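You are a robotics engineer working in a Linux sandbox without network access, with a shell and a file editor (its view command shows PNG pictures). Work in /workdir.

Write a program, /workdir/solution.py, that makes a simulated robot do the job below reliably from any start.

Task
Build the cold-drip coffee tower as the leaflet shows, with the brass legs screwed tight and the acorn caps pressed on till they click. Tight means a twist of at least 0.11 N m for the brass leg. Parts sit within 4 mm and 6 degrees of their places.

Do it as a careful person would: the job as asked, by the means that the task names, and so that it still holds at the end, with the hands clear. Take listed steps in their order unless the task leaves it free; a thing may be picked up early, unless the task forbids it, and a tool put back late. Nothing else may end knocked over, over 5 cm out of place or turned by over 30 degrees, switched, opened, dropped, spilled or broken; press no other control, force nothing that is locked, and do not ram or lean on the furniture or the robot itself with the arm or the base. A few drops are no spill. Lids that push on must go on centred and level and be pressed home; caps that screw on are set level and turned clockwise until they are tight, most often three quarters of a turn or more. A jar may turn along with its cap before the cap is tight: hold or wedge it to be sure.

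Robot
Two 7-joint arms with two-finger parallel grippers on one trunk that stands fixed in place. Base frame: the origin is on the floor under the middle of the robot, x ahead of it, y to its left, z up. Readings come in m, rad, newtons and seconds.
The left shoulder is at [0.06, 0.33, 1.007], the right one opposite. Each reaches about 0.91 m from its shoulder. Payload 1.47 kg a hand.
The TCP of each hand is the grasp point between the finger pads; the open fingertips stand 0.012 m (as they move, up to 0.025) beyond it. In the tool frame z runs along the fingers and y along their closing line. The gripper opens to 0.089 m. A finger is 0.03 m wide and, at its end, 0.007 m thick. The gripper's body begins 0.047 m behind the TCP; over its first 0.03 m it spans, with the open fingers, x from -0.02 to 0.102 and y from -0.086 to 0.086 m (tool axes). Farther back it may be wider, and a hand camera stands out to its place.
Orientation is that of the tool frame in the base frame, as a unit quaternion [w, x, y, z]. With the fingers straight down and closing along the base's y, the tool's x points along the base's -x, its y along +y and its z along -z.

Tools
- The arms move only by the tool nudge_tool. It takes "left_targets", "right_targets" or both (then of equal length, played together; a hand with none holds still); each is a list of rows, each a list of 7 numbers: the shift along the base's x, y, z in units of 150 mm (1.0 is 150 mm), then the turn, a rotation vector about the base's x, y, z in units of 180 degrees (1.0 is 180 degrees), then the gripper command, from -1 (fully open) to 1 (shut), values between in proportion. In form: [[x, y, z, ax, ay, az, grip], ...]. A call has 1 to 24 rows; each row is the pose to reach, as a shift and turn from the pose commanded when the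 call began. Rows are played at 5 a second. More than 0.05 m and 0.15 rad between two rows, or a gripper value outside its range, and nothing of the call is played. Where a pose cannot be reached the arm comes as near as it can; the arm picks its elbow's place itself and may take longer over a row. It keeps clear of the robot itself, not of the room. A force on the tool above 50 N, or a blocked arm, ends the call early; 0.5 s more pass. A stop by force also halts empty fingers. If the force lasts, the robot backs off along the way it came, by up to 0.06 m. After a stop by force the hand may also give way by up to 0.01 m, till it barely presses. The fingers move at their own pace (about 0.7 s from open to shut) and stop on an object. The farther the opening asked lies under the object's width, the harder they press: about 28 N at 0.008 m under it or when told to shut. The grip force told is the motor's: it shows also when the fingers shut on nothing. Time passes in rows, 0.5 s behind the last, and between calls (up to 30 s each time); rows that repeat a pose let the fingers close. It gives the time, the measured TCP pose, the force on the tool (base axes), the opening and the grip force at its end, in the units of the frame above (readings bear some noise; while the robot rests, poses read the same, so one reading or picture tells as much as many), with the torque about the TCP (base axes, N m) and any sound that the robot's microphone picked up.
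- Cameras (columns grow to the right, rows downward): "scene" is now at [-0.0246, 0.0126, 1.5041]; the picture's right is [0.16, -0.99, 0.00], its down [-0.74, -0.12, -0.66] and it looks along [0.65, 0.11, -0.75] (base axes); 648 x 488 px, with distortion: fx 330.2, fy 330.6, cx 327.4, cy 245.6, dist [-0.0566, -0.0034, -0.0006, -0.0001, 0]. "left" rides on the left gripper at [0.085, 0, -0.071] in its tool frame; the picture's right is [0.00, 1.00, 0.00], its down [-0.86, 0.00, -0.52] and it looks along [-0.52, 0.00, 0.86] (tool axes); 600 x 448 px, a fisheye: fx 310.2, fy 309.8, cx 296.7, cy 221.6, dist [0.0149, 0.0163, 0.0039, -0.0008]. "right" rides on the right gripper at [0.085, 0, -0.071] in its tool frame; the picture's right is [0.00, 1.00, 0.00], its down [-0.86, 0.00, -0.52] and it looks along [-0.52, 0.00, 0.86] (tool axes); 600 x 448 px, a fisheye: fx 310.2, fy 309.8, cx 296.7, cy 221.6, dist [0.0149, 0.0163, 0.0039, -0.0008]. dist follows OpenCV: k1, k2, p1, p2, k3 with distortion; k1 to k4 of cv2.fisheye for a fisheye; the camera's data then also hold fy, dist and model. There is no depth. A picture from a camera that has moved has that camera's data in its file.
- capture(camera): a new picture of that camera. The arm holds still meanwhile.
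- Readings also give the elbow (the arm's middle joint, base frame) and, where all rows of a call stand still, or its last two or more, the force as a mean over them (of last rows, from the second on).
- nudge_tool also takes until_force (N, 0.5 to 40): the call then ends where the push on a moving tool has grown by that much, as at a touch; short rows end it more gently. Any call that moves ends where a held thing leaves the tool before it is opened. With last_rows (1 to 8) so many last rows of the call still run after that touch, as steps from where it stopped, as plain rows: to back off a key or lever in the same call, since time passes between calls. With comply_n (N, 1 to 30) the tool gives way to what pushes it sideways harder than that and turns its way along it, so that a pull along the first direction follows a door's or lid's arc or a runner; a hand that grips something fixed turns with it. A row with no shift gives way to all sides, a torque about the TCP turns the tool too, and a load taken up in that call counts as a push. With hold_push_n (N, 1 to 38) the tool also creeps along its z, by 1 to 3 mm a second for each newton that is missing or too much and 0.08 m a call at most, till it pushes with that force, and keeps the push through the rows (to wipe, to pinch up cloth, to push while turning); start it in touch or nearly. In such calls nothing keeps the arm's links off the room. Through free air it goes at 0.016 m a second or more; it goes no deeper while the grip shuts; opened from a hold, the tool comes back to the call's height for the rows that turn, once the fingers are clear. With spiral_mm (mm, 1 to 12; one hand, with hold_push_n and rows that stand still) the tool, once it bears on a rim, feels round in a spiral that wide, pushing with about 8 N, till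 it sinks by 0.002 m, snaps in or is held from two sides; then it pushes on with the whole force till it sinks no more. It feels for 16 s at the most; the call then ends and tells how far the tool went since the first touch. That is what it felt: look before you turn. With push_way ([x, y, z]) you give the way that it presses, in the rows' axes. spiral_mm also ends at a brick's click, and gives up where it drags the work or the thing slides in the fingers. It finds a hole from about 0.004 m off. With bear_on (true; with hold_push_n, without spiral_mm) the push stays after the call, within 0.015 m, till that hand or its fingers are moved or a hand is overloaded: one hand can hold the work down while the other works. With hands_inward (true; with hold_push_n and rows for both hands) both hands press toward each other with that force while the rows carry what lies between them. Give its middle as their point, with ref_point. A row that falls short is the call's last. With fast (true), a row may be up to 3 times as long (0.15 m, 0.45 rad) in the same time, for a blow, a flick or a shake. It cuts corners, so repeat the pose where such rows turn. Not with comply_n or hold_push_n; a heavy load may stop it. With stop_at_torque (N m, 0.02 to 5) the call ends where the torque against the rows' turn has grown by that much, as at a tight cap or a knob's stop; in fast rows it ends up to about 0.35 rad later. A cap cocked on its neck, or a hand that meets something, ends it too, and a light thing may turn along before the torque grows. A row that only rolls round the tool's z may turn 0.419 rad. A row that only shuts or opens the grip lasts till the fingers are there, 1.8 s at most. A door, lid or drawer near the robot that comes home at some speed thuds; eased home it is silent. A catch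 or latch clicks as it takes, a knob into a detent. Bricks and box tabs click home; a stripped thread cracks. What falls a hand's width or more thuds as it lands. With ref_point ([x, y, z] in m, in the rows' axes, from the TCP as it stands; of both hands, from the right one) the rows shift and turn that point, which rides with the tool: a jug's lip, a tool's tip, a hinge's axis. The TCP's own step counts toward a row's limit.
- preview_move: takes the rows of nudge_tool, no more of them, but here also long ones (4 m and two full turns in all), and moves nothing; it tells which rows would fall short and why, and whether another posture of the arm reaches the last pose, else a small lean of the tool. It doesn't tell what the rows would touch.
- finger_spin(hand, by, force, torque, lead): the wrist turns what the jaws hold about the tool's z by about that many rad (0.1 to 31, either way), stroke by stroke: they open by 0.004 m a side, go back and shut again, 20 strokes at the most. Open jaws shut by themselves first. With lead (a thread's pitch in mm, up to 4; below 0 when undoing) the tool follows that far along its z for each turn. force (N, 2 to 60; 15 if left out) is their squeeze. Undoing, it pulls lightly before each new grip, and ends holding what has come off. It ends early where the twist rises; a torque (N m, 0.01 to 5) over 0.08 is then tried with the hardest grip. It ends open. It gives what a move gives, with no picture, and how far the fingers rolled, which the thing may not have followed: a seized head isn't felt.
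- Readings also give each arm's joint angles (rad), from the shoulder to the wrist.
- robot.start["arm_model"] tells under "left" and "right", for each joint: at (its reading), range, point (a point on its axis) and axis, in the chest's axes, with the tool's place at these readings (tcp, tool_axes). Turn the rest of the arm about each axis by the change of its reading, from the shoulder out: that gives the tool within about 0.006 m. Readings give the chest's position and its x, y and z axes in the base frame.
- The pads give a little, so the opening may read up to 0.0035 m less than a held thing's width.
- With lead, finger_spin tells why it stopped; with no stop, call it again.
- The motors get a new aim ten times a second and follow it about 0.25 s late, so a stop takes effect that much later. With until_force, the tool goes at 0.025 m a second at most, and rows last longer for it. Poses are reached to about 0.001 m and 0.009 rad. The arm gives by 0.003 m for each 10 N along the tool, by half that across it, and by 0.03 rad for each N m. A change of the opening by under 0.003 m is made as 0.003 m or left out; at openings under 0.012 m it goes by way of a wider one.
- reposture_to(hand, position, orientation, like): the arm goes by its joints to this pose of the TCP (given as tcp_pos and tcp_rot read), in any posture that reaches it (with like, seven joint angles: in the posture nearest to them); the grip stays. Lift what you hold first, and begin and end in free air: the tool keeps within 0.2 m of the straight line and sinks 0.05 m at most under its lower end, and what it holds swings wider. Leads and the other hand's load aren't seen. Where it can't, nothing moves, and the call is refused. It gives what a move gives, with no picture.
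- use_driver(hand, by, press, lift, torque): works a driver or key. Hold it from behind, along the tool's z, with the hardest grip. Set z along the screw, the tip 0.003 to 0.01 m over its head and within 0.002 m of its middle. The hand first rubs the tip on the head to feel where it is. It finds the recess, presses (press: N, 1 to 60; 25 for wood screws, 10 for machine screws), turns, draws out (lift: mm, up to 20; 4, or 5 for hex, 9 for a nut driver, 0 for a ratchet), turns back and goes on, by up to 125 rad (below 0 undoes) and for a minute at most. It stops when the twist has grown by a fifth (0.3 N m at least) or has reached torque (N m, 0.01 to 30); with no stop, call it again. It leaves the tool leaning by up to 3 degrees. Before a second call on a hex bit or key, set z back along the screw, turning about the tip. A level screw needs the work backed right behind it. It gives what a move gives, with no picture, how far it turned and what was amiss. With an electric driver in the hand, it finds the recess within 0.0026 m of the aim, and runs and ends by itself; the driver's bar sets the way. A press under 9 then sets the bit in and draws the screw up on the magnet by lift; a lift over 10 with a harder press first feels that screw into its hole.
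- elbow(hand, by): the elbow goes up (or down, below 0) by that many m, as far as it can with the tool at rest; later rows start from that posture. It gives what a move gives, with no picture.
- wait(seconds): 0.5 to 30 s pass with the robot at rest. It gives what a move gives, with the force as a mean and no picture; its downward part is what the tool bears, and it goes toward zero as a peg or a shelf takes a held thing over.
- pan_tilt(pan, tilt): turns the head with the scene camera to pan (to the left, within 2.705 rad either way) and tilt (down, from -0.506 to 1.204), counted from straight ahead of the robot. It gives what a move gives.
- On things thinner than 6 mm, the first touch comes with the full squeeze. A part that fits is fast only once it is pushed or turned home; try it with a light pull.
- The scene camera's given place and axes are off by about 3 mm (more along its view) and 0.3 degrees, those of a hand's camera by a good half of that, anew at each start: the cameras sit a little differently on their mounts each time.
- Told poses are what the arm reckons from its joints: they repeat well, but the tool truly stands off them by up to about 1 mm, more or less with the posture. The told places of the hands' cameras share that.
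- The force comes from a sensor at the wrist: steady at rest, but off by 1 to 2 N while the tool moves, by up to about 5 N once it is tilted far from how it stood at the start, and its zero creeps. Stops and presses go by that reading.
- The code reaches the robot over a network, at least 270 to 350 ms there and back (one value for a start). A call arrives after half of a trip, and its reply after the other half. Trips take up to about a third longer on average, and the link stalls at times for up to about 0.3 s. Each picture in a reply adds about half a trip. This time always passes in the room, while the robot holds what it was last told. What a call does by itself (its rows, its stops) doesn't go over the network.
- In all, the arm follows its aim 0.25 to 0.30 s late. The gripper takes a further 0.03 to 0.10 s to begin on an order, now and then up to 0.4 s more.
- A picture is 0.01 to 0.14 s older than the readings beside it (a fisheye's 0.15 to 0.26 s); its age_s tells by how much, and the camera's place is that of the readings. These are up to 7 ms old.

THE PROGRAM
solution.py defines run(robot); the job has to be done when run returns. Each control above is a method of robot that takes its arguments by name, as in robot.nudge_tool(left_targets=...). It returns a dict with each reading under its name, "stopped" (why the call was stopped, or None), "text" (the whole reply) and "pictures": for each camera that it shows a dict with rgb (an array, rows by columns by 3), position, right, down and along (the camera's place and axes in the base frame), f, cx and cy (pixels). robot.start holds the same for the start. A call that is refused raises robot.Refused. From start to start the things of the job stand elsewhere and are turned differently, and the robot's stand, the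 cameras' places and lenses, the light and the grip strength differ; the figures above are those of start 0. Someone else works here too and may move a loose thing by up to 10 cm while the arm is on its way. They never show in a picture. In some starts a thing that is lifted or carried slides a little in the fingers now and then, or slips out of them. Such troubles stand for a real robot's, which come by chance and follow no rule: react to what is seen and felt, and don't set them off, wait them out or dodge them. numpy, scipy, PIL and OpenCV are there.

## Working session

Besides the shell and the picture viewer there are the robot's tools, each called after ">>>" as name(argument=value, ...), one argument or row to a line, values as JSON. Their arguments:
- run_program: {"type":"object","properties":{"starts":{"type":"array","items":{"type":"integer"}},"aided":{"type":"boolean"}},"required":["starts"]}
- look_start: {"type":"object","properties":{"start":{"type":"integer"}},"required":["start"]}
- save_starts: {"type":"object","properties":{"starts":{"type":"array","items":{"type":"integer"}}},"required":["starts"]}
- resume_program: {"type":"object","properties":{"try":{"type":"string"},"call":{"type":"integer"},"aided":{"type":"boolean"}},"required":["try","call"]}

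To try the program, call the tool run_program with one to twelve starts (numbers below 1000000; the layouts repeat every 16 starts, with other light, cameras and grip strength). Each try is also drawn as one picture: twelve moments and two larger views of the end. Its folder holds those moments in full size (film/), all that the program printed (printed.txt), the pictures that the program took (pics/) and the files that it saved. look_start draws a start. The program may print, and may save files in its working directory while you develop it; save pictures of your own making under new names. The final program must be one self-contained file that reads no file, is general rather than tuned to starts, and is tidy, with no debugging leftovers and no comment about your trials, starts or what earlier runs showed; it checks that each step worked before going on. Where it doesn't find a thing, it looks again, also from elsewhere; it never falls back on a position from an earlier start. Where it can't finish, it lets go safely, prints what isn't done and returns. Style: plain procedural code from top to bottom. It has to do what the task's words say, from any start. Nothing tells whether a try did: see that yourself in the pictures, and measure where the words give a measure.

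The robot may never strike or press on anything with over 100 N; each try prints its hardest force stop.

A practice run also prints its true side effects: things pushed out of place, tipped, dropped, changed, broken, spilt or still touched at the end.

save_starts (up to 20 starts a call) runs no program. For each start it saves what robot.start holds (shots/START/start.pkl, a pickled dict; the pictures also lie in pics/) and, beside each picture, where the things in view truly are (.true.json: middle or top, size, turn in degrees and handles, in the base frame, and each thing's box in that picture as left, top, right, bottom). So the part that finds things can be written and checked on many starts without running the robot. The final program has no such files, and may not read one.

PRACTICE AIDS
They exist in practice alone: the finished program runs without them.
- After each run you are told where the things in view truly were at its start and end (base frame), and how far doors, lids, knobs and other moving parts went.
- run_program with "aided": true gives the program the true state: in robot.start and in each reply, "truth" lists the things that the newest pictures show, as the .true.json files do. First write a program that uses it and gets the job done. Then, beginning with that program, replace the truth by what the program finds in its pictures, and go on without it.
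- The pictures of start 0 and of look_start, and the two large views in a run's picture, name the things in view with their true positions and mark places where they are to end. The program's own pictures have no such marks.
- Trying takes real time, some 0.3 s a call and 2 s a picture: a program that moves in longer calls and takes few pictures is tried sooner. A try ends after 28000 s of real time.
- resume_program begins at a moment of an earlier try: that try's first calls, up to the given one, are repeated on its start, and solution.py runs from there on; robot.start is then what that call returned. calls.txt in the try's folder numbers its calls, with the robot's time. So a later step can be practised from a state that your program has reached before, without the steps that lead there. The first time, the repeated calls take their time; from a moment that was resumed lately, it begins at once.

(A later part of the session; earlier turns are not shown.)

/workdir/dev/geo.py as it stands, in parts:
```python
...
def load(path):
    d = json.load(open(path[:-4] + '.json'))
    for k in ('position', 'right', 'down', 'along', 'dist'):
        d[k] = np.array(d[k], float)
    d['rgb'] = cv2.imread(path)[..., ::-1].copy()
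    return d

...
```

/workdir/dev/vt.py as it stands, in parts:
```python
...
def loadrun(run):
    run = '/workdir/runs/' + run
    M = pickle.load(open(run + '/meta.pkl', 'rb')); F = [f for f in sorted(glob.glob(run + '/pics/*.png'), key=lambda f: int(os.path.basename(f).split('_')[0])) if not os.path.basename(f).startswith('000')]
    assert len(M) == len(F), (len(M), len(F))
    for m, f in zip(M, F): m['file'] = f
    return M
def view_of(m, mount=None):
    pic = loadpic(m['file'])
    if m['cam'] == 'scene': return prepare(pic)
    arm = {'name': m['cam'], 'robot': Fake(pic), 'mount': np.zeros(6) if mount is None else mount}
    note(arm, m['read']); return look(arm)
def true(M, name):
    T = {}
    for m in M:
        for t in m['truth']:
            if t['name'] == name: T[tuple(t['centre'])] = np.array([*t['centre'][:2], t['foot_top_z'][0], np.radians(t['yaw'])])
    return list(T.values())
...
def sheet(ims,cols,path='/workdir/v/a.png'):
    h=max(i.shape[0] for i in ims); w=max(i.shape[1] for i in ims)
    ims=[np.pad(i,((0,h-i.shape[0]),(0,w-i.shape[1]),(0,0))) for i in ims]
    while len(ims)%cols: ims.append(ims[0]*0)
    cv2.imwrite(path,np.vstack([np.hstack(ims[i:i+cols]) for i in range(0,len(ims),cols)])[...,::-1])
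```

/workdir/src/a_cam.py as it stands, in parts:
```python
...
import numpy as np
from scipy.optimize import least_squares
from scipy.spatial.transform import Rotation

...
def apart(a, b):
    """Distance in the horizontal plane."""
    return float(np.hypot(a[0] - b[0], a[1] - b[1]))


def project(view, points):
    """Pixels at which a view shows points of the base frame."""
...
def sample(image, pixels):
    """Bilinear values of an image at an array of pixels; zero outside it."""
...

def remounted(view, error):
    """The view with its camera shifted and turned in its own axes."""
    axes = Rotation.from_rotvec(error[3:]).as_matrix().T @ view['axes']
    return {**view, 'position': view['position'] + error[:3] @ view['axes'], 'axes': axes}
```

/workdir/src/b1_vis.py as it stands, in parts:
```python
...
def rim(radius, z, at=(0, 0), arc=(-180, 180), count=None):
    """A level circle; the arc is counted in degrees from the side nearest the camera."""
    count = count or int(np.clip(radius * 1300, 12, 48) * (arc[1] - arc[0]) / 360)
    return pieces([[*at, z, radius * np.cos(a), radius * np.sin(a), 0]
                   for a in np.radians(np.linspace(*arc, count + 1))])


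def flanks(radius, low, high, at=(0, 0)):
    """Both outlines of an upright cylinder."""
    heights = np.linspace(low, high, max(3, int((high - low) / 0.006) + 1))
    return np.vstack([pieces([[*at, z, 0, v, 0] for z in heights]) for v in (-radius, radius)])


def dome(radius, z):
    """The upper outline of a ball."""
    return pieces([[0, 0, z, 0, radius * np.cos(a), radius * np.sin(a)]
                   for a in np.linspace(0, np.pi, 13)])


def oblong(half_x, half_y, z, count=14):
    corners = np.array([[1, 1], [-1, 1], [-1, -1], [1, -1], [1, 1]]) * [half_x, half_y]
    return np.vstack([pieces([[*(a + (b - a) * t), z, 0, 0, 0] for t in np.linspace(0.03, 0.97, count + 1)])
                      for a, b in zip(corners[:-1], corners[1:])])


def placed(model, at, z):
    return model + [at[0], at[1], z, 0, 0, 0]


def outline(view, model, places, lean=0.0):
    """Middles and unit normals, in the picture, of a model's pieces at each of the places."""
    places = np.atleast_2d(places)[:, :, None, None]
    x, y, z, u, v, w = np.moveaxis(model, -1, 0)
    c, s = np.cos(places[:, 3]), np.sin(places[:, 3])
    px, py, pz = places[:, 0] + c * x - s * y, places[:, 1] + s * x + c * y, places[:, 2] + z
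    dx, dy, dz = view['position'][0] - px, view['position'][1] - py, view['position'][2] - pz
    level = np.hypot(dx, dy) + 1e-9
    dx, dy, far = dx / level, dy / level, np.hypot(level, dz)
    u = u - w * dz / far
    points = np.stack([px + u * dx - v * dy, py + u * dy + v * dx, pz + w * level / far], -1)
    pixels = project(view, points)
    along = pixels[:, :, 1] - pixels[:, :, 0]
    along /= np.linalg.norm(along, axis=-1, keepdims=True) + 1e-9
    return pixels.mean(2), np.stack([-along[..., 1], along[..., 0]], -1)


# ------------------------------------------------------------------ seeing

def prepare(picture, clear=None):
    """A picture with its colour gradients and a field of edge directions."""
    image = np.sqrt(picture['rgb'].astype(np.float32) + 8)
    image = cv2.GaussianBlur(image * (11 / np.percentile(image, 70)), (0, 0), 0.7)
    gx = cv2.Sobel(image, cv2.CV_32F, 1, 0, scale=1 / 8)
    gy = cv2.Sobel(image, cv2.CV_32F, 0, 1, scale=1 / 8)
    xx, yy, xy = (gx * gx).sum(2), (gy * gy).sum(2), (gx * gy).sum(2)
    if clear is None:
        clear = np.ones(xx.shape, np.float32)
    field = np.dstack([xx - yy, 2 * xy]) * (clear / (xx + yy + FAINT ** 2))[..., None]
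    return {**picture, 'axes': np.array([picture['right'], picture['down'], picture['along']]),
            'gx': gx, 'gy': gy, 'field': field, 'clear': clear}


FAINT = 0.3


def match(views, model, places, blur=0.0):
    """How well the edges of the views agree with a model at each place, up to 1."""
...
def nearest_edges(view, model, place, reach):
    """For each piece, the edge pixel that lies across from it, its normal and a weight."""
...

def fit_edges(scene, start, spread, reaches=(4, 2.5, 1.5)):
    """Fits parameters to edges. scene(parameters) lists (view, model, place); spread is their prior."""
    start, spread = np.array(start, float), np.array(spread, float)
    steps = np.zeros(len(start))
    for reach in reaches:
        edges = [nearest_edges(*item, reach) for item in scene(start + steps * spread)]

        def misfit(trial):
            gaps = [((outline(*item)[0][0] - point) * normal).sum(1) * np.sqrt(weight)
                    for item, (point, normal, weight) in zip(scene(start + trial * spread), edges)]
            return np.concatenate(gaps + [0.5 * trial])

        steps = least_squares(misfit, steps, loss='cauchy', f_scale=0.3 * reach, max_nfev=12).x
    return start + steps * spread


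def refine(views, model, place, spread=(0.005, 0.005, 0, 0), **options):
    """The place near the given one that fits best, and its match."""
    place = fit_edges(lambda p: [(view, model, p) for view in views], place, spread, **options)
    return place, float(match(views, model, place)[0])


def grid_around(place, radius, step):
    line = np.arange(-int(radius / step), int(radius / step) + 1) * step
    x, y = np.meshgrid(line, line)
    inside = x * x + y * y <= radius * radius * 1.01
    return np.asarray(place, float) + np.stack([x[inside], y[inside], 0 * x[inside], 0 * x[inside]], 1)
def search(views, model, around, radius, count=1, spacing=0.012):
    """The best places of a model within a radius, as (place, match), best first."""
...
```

View /workdir/v/a.png

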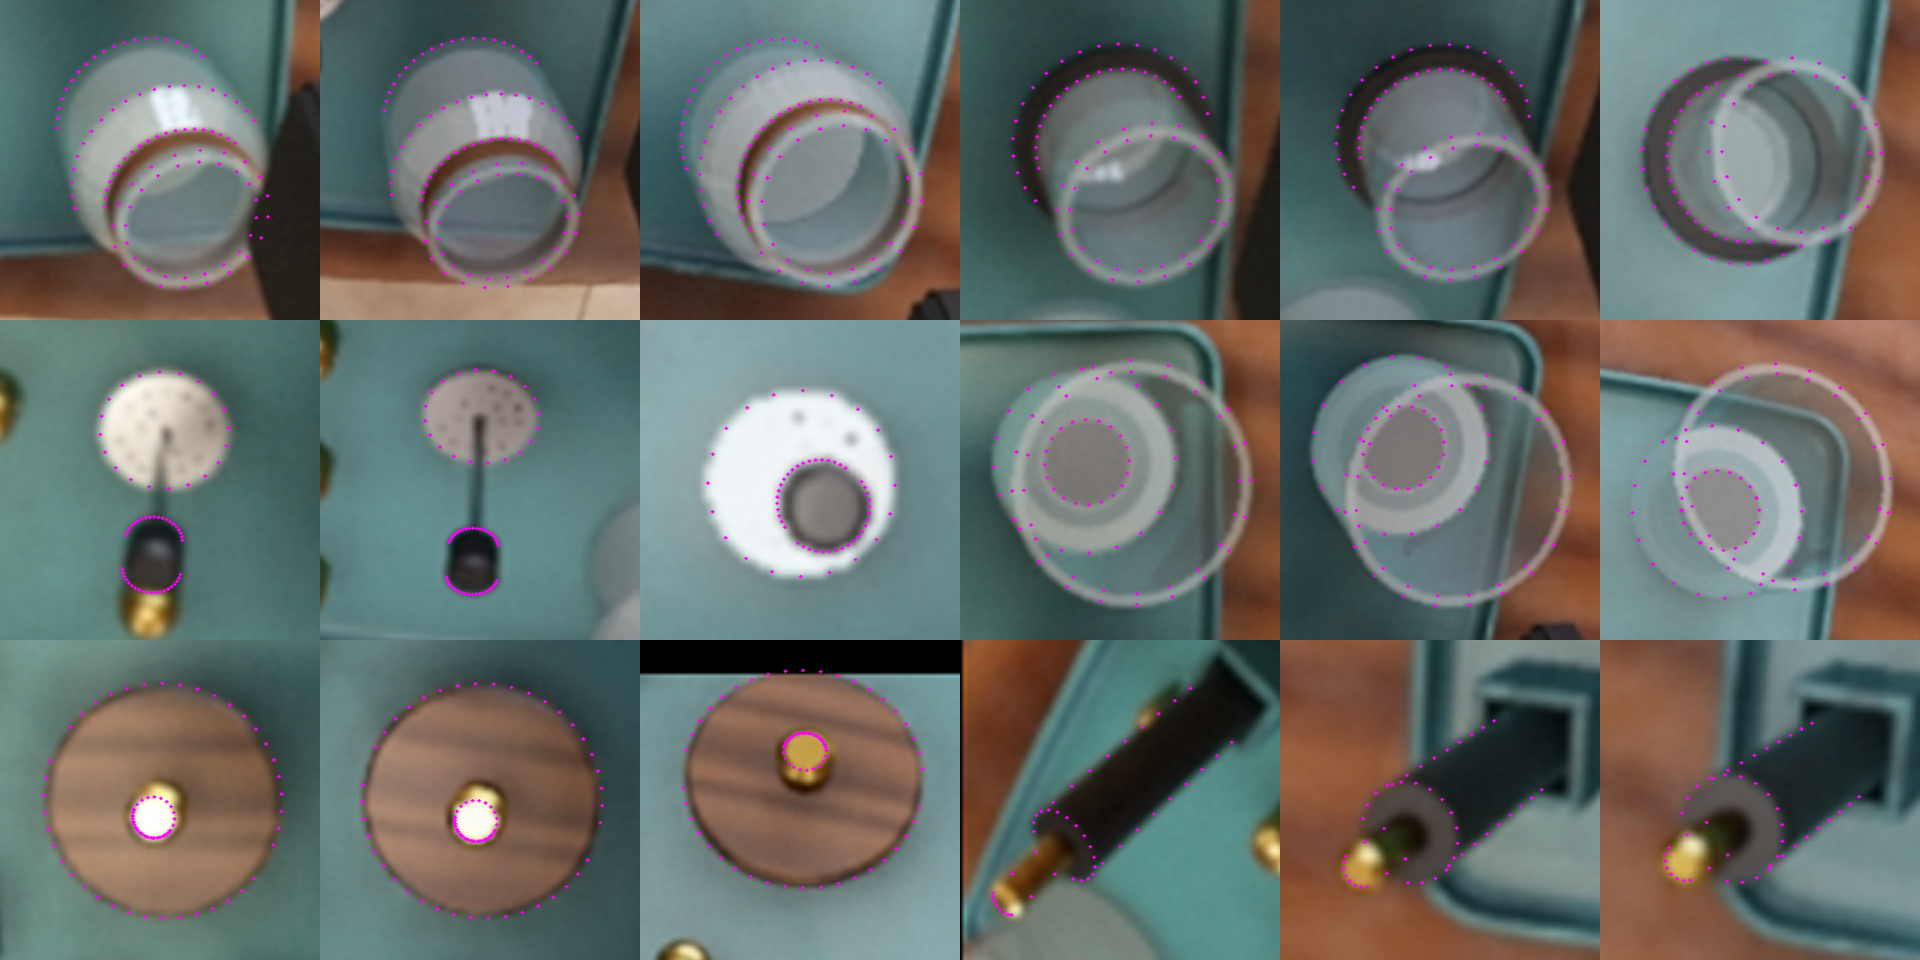

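```bash
cd /workdir; cat > src/b2_parts.py <<'E'
# ------------------------------------------------------------------- parts

TABLE = 0.755
TRAY = 0.761
CORNERS = np.array([[1, 1], [-1, 1], [-1, -1], [1, -1]]) * [0.058, 0.048]
NEAR_SIDE, FAR_SIDE = (-85, 85), (95, 265)


def at_corners(model, z=0.0):
    return np.vstack([placed(model, corner, z) for corner in CORNERS])


def pin(low, high):
    return np.vstack([rim(0.0037, high - 0.001, arc=FAR_SIDE, count=8), flanks(0.0039, low + 0.003, high - 0.002)])


def rod(bare, shoulder, top):
    return np.vstack([flanks(0.0088, bare, shoulder), rim(0.009, shoulder, arc=(-140, 140), count=16),
                      pin(shoulder, top)])


def shelf(hole):
    return np.vstack([oblong(0.075, 0.065, 0.012), rim(hole, 0.012), at_corners(rim(0.0047, 0.012))])


RING = np.vstack([rim(0.0417, 0.0285), rim(0.039, 0.0285)])
BASE = {'name': 'base', 'level': TABLE, 'core': RING, 'radius': 0.113, 'height': 0.031,
        'model': np.vstack([oblong(0.0841, 0.0741, 0.024, count=24), RING, at_corners(rim(0.002, 0.031))])}
WIDE = {'name': 'wide-hole shelf', 'level': 0.779, 'core': rim(0.026, 0.012), 'model': shelf(0.026),
        'radius': 0.1, 'height': 0.012, 'width': 0.039}
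NARROW = {'name': 'narrow-hole shelf', 'level': 0.779, 'core': rim(0.0177, 0.012), 'model': shelf(0.0177),
          'radius': 0.1, 'height': 0.012, 'width': 0.0473}
LEG = {'name': 'brass leg', 'level': TRAY, 'model': rod(0.04, 0.110, 0.142),
       'radius': 0.009, 'height': 0.142, 'width': 0.018}
POST = {'name': 'black post', 'level': TRAY, 'model': rod(0.035, 0.095, 0.116),
        'radius': 0.009, 'height': 0.116, 'width': 0.018}
CAP = {'name': 'acorn cap', 'level': TRAY, 'radius': 0.009, 'height': 0.021, 'width': 0.017,
       'model': np.vstack([dome(0.0085, 0.012), flanks(0.0086, 0.001, 0.012), rim(0.0086, 0, arc=NEAR_SIDE, count=10)])}
CARAFE = {'name': 'carafe', 'level': TRAY, 'radius': 0.036, 'height': 0.080, 'width': 0.052,
          'model': np.vstack([rim(0.0267, 0.08), rim(0.023, 0.08), rim(0.0268, 0.0645, arc=(-70, 70)),
                              rim(0.036, 0.049, arc=NEAR_SIDE), rim(0.036, 0, arc=(-70, 70))])}
CUP = {'name': 'grounds cup', 'level': TRAY, 'radius': 0.032, 'height': 0.068, 'width': 0.050,
       'model': np.vstack([rim(0.0254, 0.068), rim(0.0222, 0.068), rim(0.032, 0.022, arc=(-110, 110)),
                           rim(0.025, 0.026, arc=NEAR_SIDE)])}
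FILTER = {'name': 'stem filter', 'level': TRAY, 'radius': 0.018, 'height': 0.082, 'width': 0.0135,
          'model': np.vstack([rim(0.018, 0.005), rim(0.0066, 0.081, arc=FAR_SIDE, count=10),
                              rim(0.0066, 0.069, arc=NEAR_SIDE, count=10), flanks(0.0066, 0.07, 0.08)])}
TANK = {'name': 'drip tank', 'level': TRAY, 'radius': 0.036, 'height': 0.100, 'width': 0.072,
        'model': np.vstack([rim(0.0364, 0.1), rim(0.0334, 0.1), rim(0.036, 0.0216), rim(0.0167, 0.0234)])}
LID = {'name': 'lid', 'level': TRAY, 'radius': 0.037, 'height': 0.033, 'width': 0.017,
       'model': np.vstack([rim(0.0372, 0.014, arc=FAR_SIDE), rim(0.0372, 0.011, arc=NEAR_SIDE), rim(0.0063, 0.033)])}


def find(views, part, around, radius, count=1):
    """Up to count places of a part within a radius, as (place, match), best first."""
    if 'core' not in part:
        return search(views, part['model'], around, radius, count)
    found = []
    for place, _ in search(views, part['core'], around, radius, count + 2):
        places = place + np.outer(np.arange(0, np.pi, 0.012) - place[3], [0, 0, 0, 1])
        best = places[match(views, part['model'], places, blur=1.0).argmax()]
        found.append(refine(views, part['model'], best, spread=(0.005, 0.005, 0, 0.03)))
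    return sorted(found, key=lambda item: -item[1])[:count]


def find_trays(view):
    """The corners of the two teal trays, the left one first."""
    step = 0.004
    x, y = np.meshgrid(np.arange(0.25, 1.05, step), np.arange(-0.8, 0.8, step))
    colour = sample(view['rgb'].astype(np.float32), project(view, np.dstack([x, y, 0 * x + TRAY])))
    red, green, blue = np.moveaxis(colour + 4, -1, 0)
    teal = ((green > 1.12 * red) & (blue > 1.05 * red)).astype(np.uint8)
    teal = cv2.morphologyEx(teal, cv2.MORPH_CLOSE, np.ones((3, 3)))
    contours = cv2.findContours(teal, cv2.RETR_EXTERNAL, cv2.CHAIN_APPROX_SIMPLE)[0]
    boxes = sorted((cv2.minAreaRect(c) for c in contours), key=lambda box: -box[1][0] * box[1][1])[:2]
    trays = [cv2.boxPoints(box) * step + [x.min(), y.min()] for box in boxes if min(box[1]) * step > 0.15]
    return sorted(trays, key=lambda corners: -corners[:, 1].mean())


def fit_mount(views, things, mount, reaches):
    """The camera's mounting error that makes its views agree about the (part, place) things."""
    raw = [remounted(view, np.zeros(6)) for view in views]
    seen = [[i for i, view in enumerate(views) if in_view(view, part, place)] for part, place in things]

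    def scene(values):
        moved = [remounted(view, values[:6]) for view in raw]
        return [(moved[i], part['model'], place + [dx, dy, 0, turn])
                for (part, place), indices, (dx, dy, turn) in zip(things, seen, values[6:].reshape(-1, 3))
                for i in indices]

    spread = [0.002, 0.002, 0.003, 0.0008, 0.0008, 0.0008] + [0.005, 0.005, 0.03] * len(things)
    return fit_edges(scene, [*mount, *np.zeros(3 * len(things))], spread, reaches)[:6]


def in_view(view, part, place):
    middles = outline(view, part['model'], place)[0]
    return apart(view['position'], place) < 0.27 and sample(view['clear'], middles).mean() > 0.5
E
python3 - <<'E'
s=open('/workdir/src/a_cam.py').read()
s=s[:s.index('def remounted')]+'''def remounted(view, error):
    """The view with its camera shifted and turned, in its own axes, from where it was told to be."""
    position, axes = view['told']
    return {**view, 'position': position + error[:3] @ axes,
            'axes': Rotation.from_rotvec(error[3:]).as_matrix().T @ axes}
'''
open('/workdir/src/a_cam.py','w').write(s)
s=open('/workdir/src/b1_vis.py').read()
s=s.replace("""    return {**picture, 'axes': np.array([picture['right'], picture['down'], picture['along']]),
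""","""    axes = np.array([picture['right'], picture['down'], picture['along']])
    return {**picture, 'axes': axes, 'told': (np.array(picture['position']), axes),
""")
open('/workdir/src/b1_vis.py','w').write(s)
s=open('/workdir/src/b2_parts.py').read()
s=s.replace("    raw = [remounted(view, np.zeros(6)) for view in views]\n","").replace("for view in raw]","for view in views]")
open('/workdir/src/b2_parts.py','w').write(s)
E
cat > /tmp/t.py <<'E'
exec(open('/workdir/dev/vt.py').read())
ref=pickle.load(open('/tmp/mounts2.pkl','rb'))
TN={'carafe':'cold brew carafe','lid':'drip tank lid','base':'coffee tower base'}
for s in (1,4,6,12,13,14):
  M=loadrun(f'013_start{s}'); T=find_trays(view_of(M[0])); print(s,[ (t.mean(0).round(3).tolist(), np.linalg.norm(t[1:3]-t[:2],axis=1).round(3).tolist()) for t in T])
  for c,tray,L in (('left',T[0],[(LEG,4),(WIDE,1),(NARROW,1)]),('right',T[1],[(POST,4),(CAP,4),(CARAFE,1),(CUP,1),(FILTER,1),(TANK,1),(LID,1)])):
    t0=time.time()
    C=[view_of(m) for m in M if m['tag']=='cal' and m['cam']==c]; V=[view_of(m) for m in M if m['tag']=='tray' and m['cam']==c]
    mid=np.mean([t.mean(0) for t in T],0)
    (b,sb),=find(C[1:2],BASE,np.array([*mid,TABLE,0]),0.12)
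    m=fit_mount(C,[(BASE,b)],np.zeros(6),(10,6,3,2)); m1=m
    C=[remounted(v,m) for v in C]; V=[remounted(v,m) for v in V]; b=refine(C,BASE['model'],b,(.005,.005,0,.03),reaches=(6,3,2))[0]
    things=[(BASE,b)]; o='base %.2f '%sb
    for part,n in L:
        F=find(V,part,np.array([*tray.mean(0),part['level'],0]),0.22,n+1)
        tt=true(M,TN.get(part['name'],part['name']))
        o+=part['name'][:6]+' '+' '.join('%.2f'%sc+('' if not tt or min(apart(p,q) for q in tt)<0.005 else 'x') for p,sc in F)+'; '
        things+=[(part,p) for p,sc in F[:n]]
    t1=time.time(); m=fit_mount(C+V,things,m,(4,2.5,1.5))
    print('  ',o,'\n     ',((m1-ref[s,c])*1000).round(1),((m-ref[s,c])*1000).round(1),'%.1f %.1f s'%(t1-t0,time.time()-t1),flush=True)
E
time python3 /tmp/t.py
```

```text
1 [([0.698, 0.366], [0.269, 0.342]), ([0.694, -0.26], [0.272, 0.346])]
   base 0.73 brass  0.79 0.73 0.72 0.69 0.32x; wide-h 0.90 0.26x; narrow 0.90 0.36x;  
      [-0.5 -0.3 -0.9 -1.   2.5 -1.5] [-0.4  0.2 -0.4  1.2  1.2  1.1] 5.1 1.3 s
   base 0.71 black  0.65 0.63 0.62 0.57 0.37x; acorn  0.89 0.89 0.85 0.67 0.41; carafe 0.72 0.39x; ground 0.81 0.48x; stem f 0.77 0.32x; drip t 0.70 0.29x; lid 0.84 0.46x;  
      [-0.2  0.7  0.8  3.3  0.3  0. ] [-0.2  0.7  0.8  3.3  0.3  0. ] 14.9 3.9 s
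4 [([0.694, 0.414], [0.338, 0.27]), ([0.704, -0.211], [0.268, 0.342])]
   base 0.65 brass  0.76 0.75 0.69 0.64 0.28x; wide-h 0.89 0.37x; narrow 0.88 0.26x;  
      [ 0.2  0.9 -0.6  3.9 -1.4  3.4] [ 0.1  0.8 -0.2  3.8  0.1  0.2] 4.9 1.1 s
   base 0.66 black  0.68 0.66 0.60 0.57 0.40x; acorn  0.91 0.90 0.87 0.84 0.54; carafe 0.73 0.36x; ground 0.84 0.52x; stem f 0.90 0.34x; drip t 0.70 0.31x; lid 0.86 0.44x;  
      [ 0.8  0.4  0.   1.8 -3.6  2.6] [ 0.5 -0.6  0.2 -1.3 -1.  -1.3] 15.8 5.6 s
6 [([0.576, 0.31], [0.34, 0.268]), ([0.608, -0.314], [0.271, 0.348])]
   base 0.60 brass  0.77 0.73 0.73 0.68 0.34x; wide-h 0.88 0.36x; narrow 0.91 0.34x;  
      [-0.  -0.5 -0.7 -2.6  0.2  0.6] [-0.2  0.3 -0.3  1.   0.9  0.6] 4.9 1.0 s
   base 0.46 black  0.66 0.65 0.61 0.58 0.33x; acorn  0.90 0.90 0.88 0.80 0.43; carafe 0.74 0.38x; ground 0.80 0.49x; stem f 0.90 0.35x; drip t 0.70 0.33x; lid 0.84 0.47x;  
      [-0.2  0.4 -0.7  2.1  0.1  3.5] [-0.1 -0.3  0.3  0.3  0.9 -0.6] 14.9 3.4 s
12 [([0.609, 0.299], [0.27, 0.341]), ([0.602, -0.289], [0.344, 0.271])]
   base 0.68 brass  0.76 0.73 0.70 0.70 0.30x; wide-h 0.88 0.37x; narrow 0.88 0.35x;  
      [ 2.2 -1.1 -1.  -4.5 -8.3 -0. ] [ 0.6 -0.1  0.   0.  -2.  -0.1] 4.9 1.3 s
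   base 0.59 black  0.64 0.60 0.60 0.55 0.29x; acorn  0.91 0.90 0.90 0.82 0.44; carafe 0.75 0.38x; ground 0.81 0.53x; stem f 0.89 0.36x; drip t 0.69 0.29x; lid 0.85 0.42x;  
      [-1.1  1.6 -1.1  5.8  3.2  3.3] [-1.   0.9 -0.3  3.8  3.5  0. ] 14.8 4.1 s
13 [([0.676, 0.498], [0.34, 0.268]), ([0.644, -0.084], [0.34, 0.264])]
   base 0.65 brass  0.77 0.75 0.72 0.67 0.34x; wide-h 0.89 0.17x; narrow 0.88 0.31x;  
      [ 0.9  0.4 -0.9  1.9 -3.5  1.1] [ 0.3  0.4 -0.1  2.5 -0.7  0.6] 5.1 1.1 s
   base 0.77 black  0.63 0.63 0.63 0.60 0.31x; acorn  0.90 0.90 0.87 0.82 0.55; carafe 0.75 0.34x; ground 0.83 0.55x; stem f 0.88 0.34x; drip t 0.71 0.28x; lid 0.88 0.39x;  
      [ 2.1  0.9 -0.3  1.8 -7.1 -3.2] [ 0.2 -1.3  0.4 -4.5 -0.7 -0.4] 14.8 4.8 s
14 [([0.612, 0.368], [0.345, 0.273]), ([0.604, -0.226], [0.274, 0.348])]
   base 0.63 brass  0.76 0.74 0.73 0.71 0.33x; wide-h 0.87 0.25x; narrow 0.89 0.30x;  
      [ 0.6  0.9 -0.6  3.6 -0.9 -4.9] [ 0.3  0.8 -0.1  3.5 -0.8  0.5] 5.0 1.2 s
   base 0.69 black  0.65 0.63 0.60 0.54 0.37x; acorn  0.91 0.90 0.88 0.87 0.57; carafe 0.75 0.39x; ground 0.85 0.52x; stem f 0.91 0.33x; drip t 0.72 0.31x; lid 0.85 0.44x;  
      [ 0.5 -0.5  0.1 -1.4 -1.6 -0.3] [-1.  -1.4  0.3 -3.4  4.1 -0.7] 15.0 4.1 s
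real	2m33.677s
user	2m47.723s
sys	0m5.006s
```

```bash
cd /workdir; python3 - <<'E'
s=open('/workdir/src/b1_vis.py').read()
a=s.index('def fit_edges'); b=s.index('def refine')
s=s[:a]+'''def fit_edges(scene, start, spread, reaches=(4, 2.5, 1.5)):
    """Fits parameters to edges. scene(parameters) lists (view, model, place); spread is their prior."""
    start, spread = np.array(start, float), np.array(spread, float)
    free = np.eye(len(start))[spread > 0] * spread
    steps = np.zeros(len(free))

    def middles(trial):
        return np.vstack([outline(*item)[0][0] for item in scene(start + trial @ free)])

    for reach in reaches:
        edges = [nearest_edges(*item, reach) for item in scene(start + steps @ free)]
        points, normals, weights = (np.concatenate(column) for column in zip(*edges))
        here = middles(steps)
        gaps = ((points - here) * normals).sum(1)
        slopes = np.stack([((middles(steps + 0.01 * unit) - here) * normals).sum(1) * 100
                           for unit in np.eye(len(free))], 1)
        change, trust = np.zeros(len(free)), weights
        for _ in range(8):
            change = np.linalg.solve((slopes.T * trust) @ slopes + 0.25 * np.eye(len(free)),
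                                     (slopes.T * trust) @ gaps - 0.25 * steps)
            trust = weights / (1 + ((gaps - slopes @ change) / (0.3 * reach)) ** 2)
        steps = steps + change
    return start + steps @ free


'''+s[b:]
s=s.replace("def outline(view, model, places, lean=0.0):","def outline(view, model, places):")
s=s.replace("FAINT = 0.3\n\n\n","").replace("# ------------------------------------------------------------------ seeing\n\n","# ------------------------------------------------------------------ seeing\n\nFAINT = 0.3\n\n\n")
open('/workdir/src/b1_vis.py','w').write(s)
s=open('/workdir/src/a_cam.py').read().replace("from scipy.optimize import least_squares\n","")
open('/workdir/src/a_cam.py','w').write(s)
E
sed -i 's/for s in (1,4,6,12,13,14):/for s in (1,12,14):/' /tmp/t.py; python3 /tmp/t.py; cat > /tmp/u.py <<'E'
exec(open('/workdir/dev/vt.py').read())
ims=[]
for s in (1,4,6,12,13,14):
    M=loadrun(f'013_start{s}'); v=view_of(M[0])
    y,x=np.meshgrid(np.arange(0.7,-0.55,-0.002),np.arange(1.15,0.35,-0.002))
    im=sample(v['rgb'],project(v,np.dstack([x,y,0*x+TABLE])))
    for t in find_trays(v): cv2.polylines(im,[np.int32(np.c_[(0.7-t[:,1])/0.002,(1.15-t[:,0])/0.002])],True,(255,0,255))
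    for n in ('brass leg','black post'):
        for p in true(M,n): cv2.circle(im,(int((0.7-p[1])/0.002),int((1.15-p[0])/0.002)),50,(0,255,0),1)
    ims.append(im)
sheet(ims,3)
E
python3 /tmp/u.py
```

```text
1 [([0.698, 0.366], [0.269, 0.342]), ([0.694, -0.26], [0.272, 0.346])]
   base 0.73 brass  0.79 0.73 0.72 0.69 0.32x; wide-h 0.90 0.26x; narrow 0.90 0.36x;  
      [-0.5 -0.3 -0.9 -0.9  2.4 -1.5] [-0.4 -0.1 -0.4  0.2  1.4  0.7] 4.4 0.3 s
   base 0.66 black  0.64 0.62 0.62 0.57 0.37x; acorn  0.88 0.88 0.84 0.65 0.41; carafe 0.72 0.39x; ground 0.80 0.48x; stem f 0.77 0.33x; drip t 0.70 0.29x; lid 0.84 0.46x;  
      [ 0.1  0.2  0.4  1.  -0.7 -1.7] [-0.3  0.1  0.7  1.9  0.4  2.5] 12.5 0.6 s
12 [([0.609, 0.299], [0.27, 0.341]), ([0.602, -0.289], [0.344, 0.271])]
   base 0.68 brass  0.76 0.73 0.70 0.70 0.30x; wide-h 0.88 0.37x; narrow 0.88 0.35x;  
      [ 2.2 -1.1 -1.  -4.5 -8.3 -0. ] [ 1.5 -0.8  0.2 -2.5 -5.5 -0.8] 3.4 0.2 s
   base 0.59 black  0.64 0.60 0.60 0.55 0.29x; acorn  0.91 0.90 0.90 0.82 0.44; carafe 0.75 0.38x; ground 0.81 0.53x; stem f 0.89 0.37x; drip t 0.69 0.29x; lid 0.85 0.43x;  
      [-1.   1.6 -1.2  5.7  2.9  3.3] [-1.   1.1 -0.3  4.4  3.5  0.3] 12.2 0.7 s
14 [([0.612, 0.368], [0.345, 0.273]), ([0.604, -0.226], [0.274, 0.348])]
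   base 0.63 brass  0.76 0.74 0.72 0.70 0.33x; wide-h 0.87 0.25x; narrow 0.89 0.30x;  
      [ 0.6  1.  -0.7  4.  -0.9 -4.9] [ 0.3  0.9 -0.1  3.4 -0.9 -0.3] 4.0 0.2 s
   base 0.69 black  0.66 0.65 0.61 0.55 0.37x; acorn  0.91 0.90 0.88 0.88 0.54; carafe 0.75 0.39x; ground 0.86 0.52x; stem f 0.91 0.32x; drip t 0.72 0.31x; lid 0.86 0.43x;  
      [-0.7 -0.6  0.1 -1.8  3.4 -0.4] [-0.9 -1.3  0.3 -2.8  3.9 -0.8] 14.2 0.7 s
```

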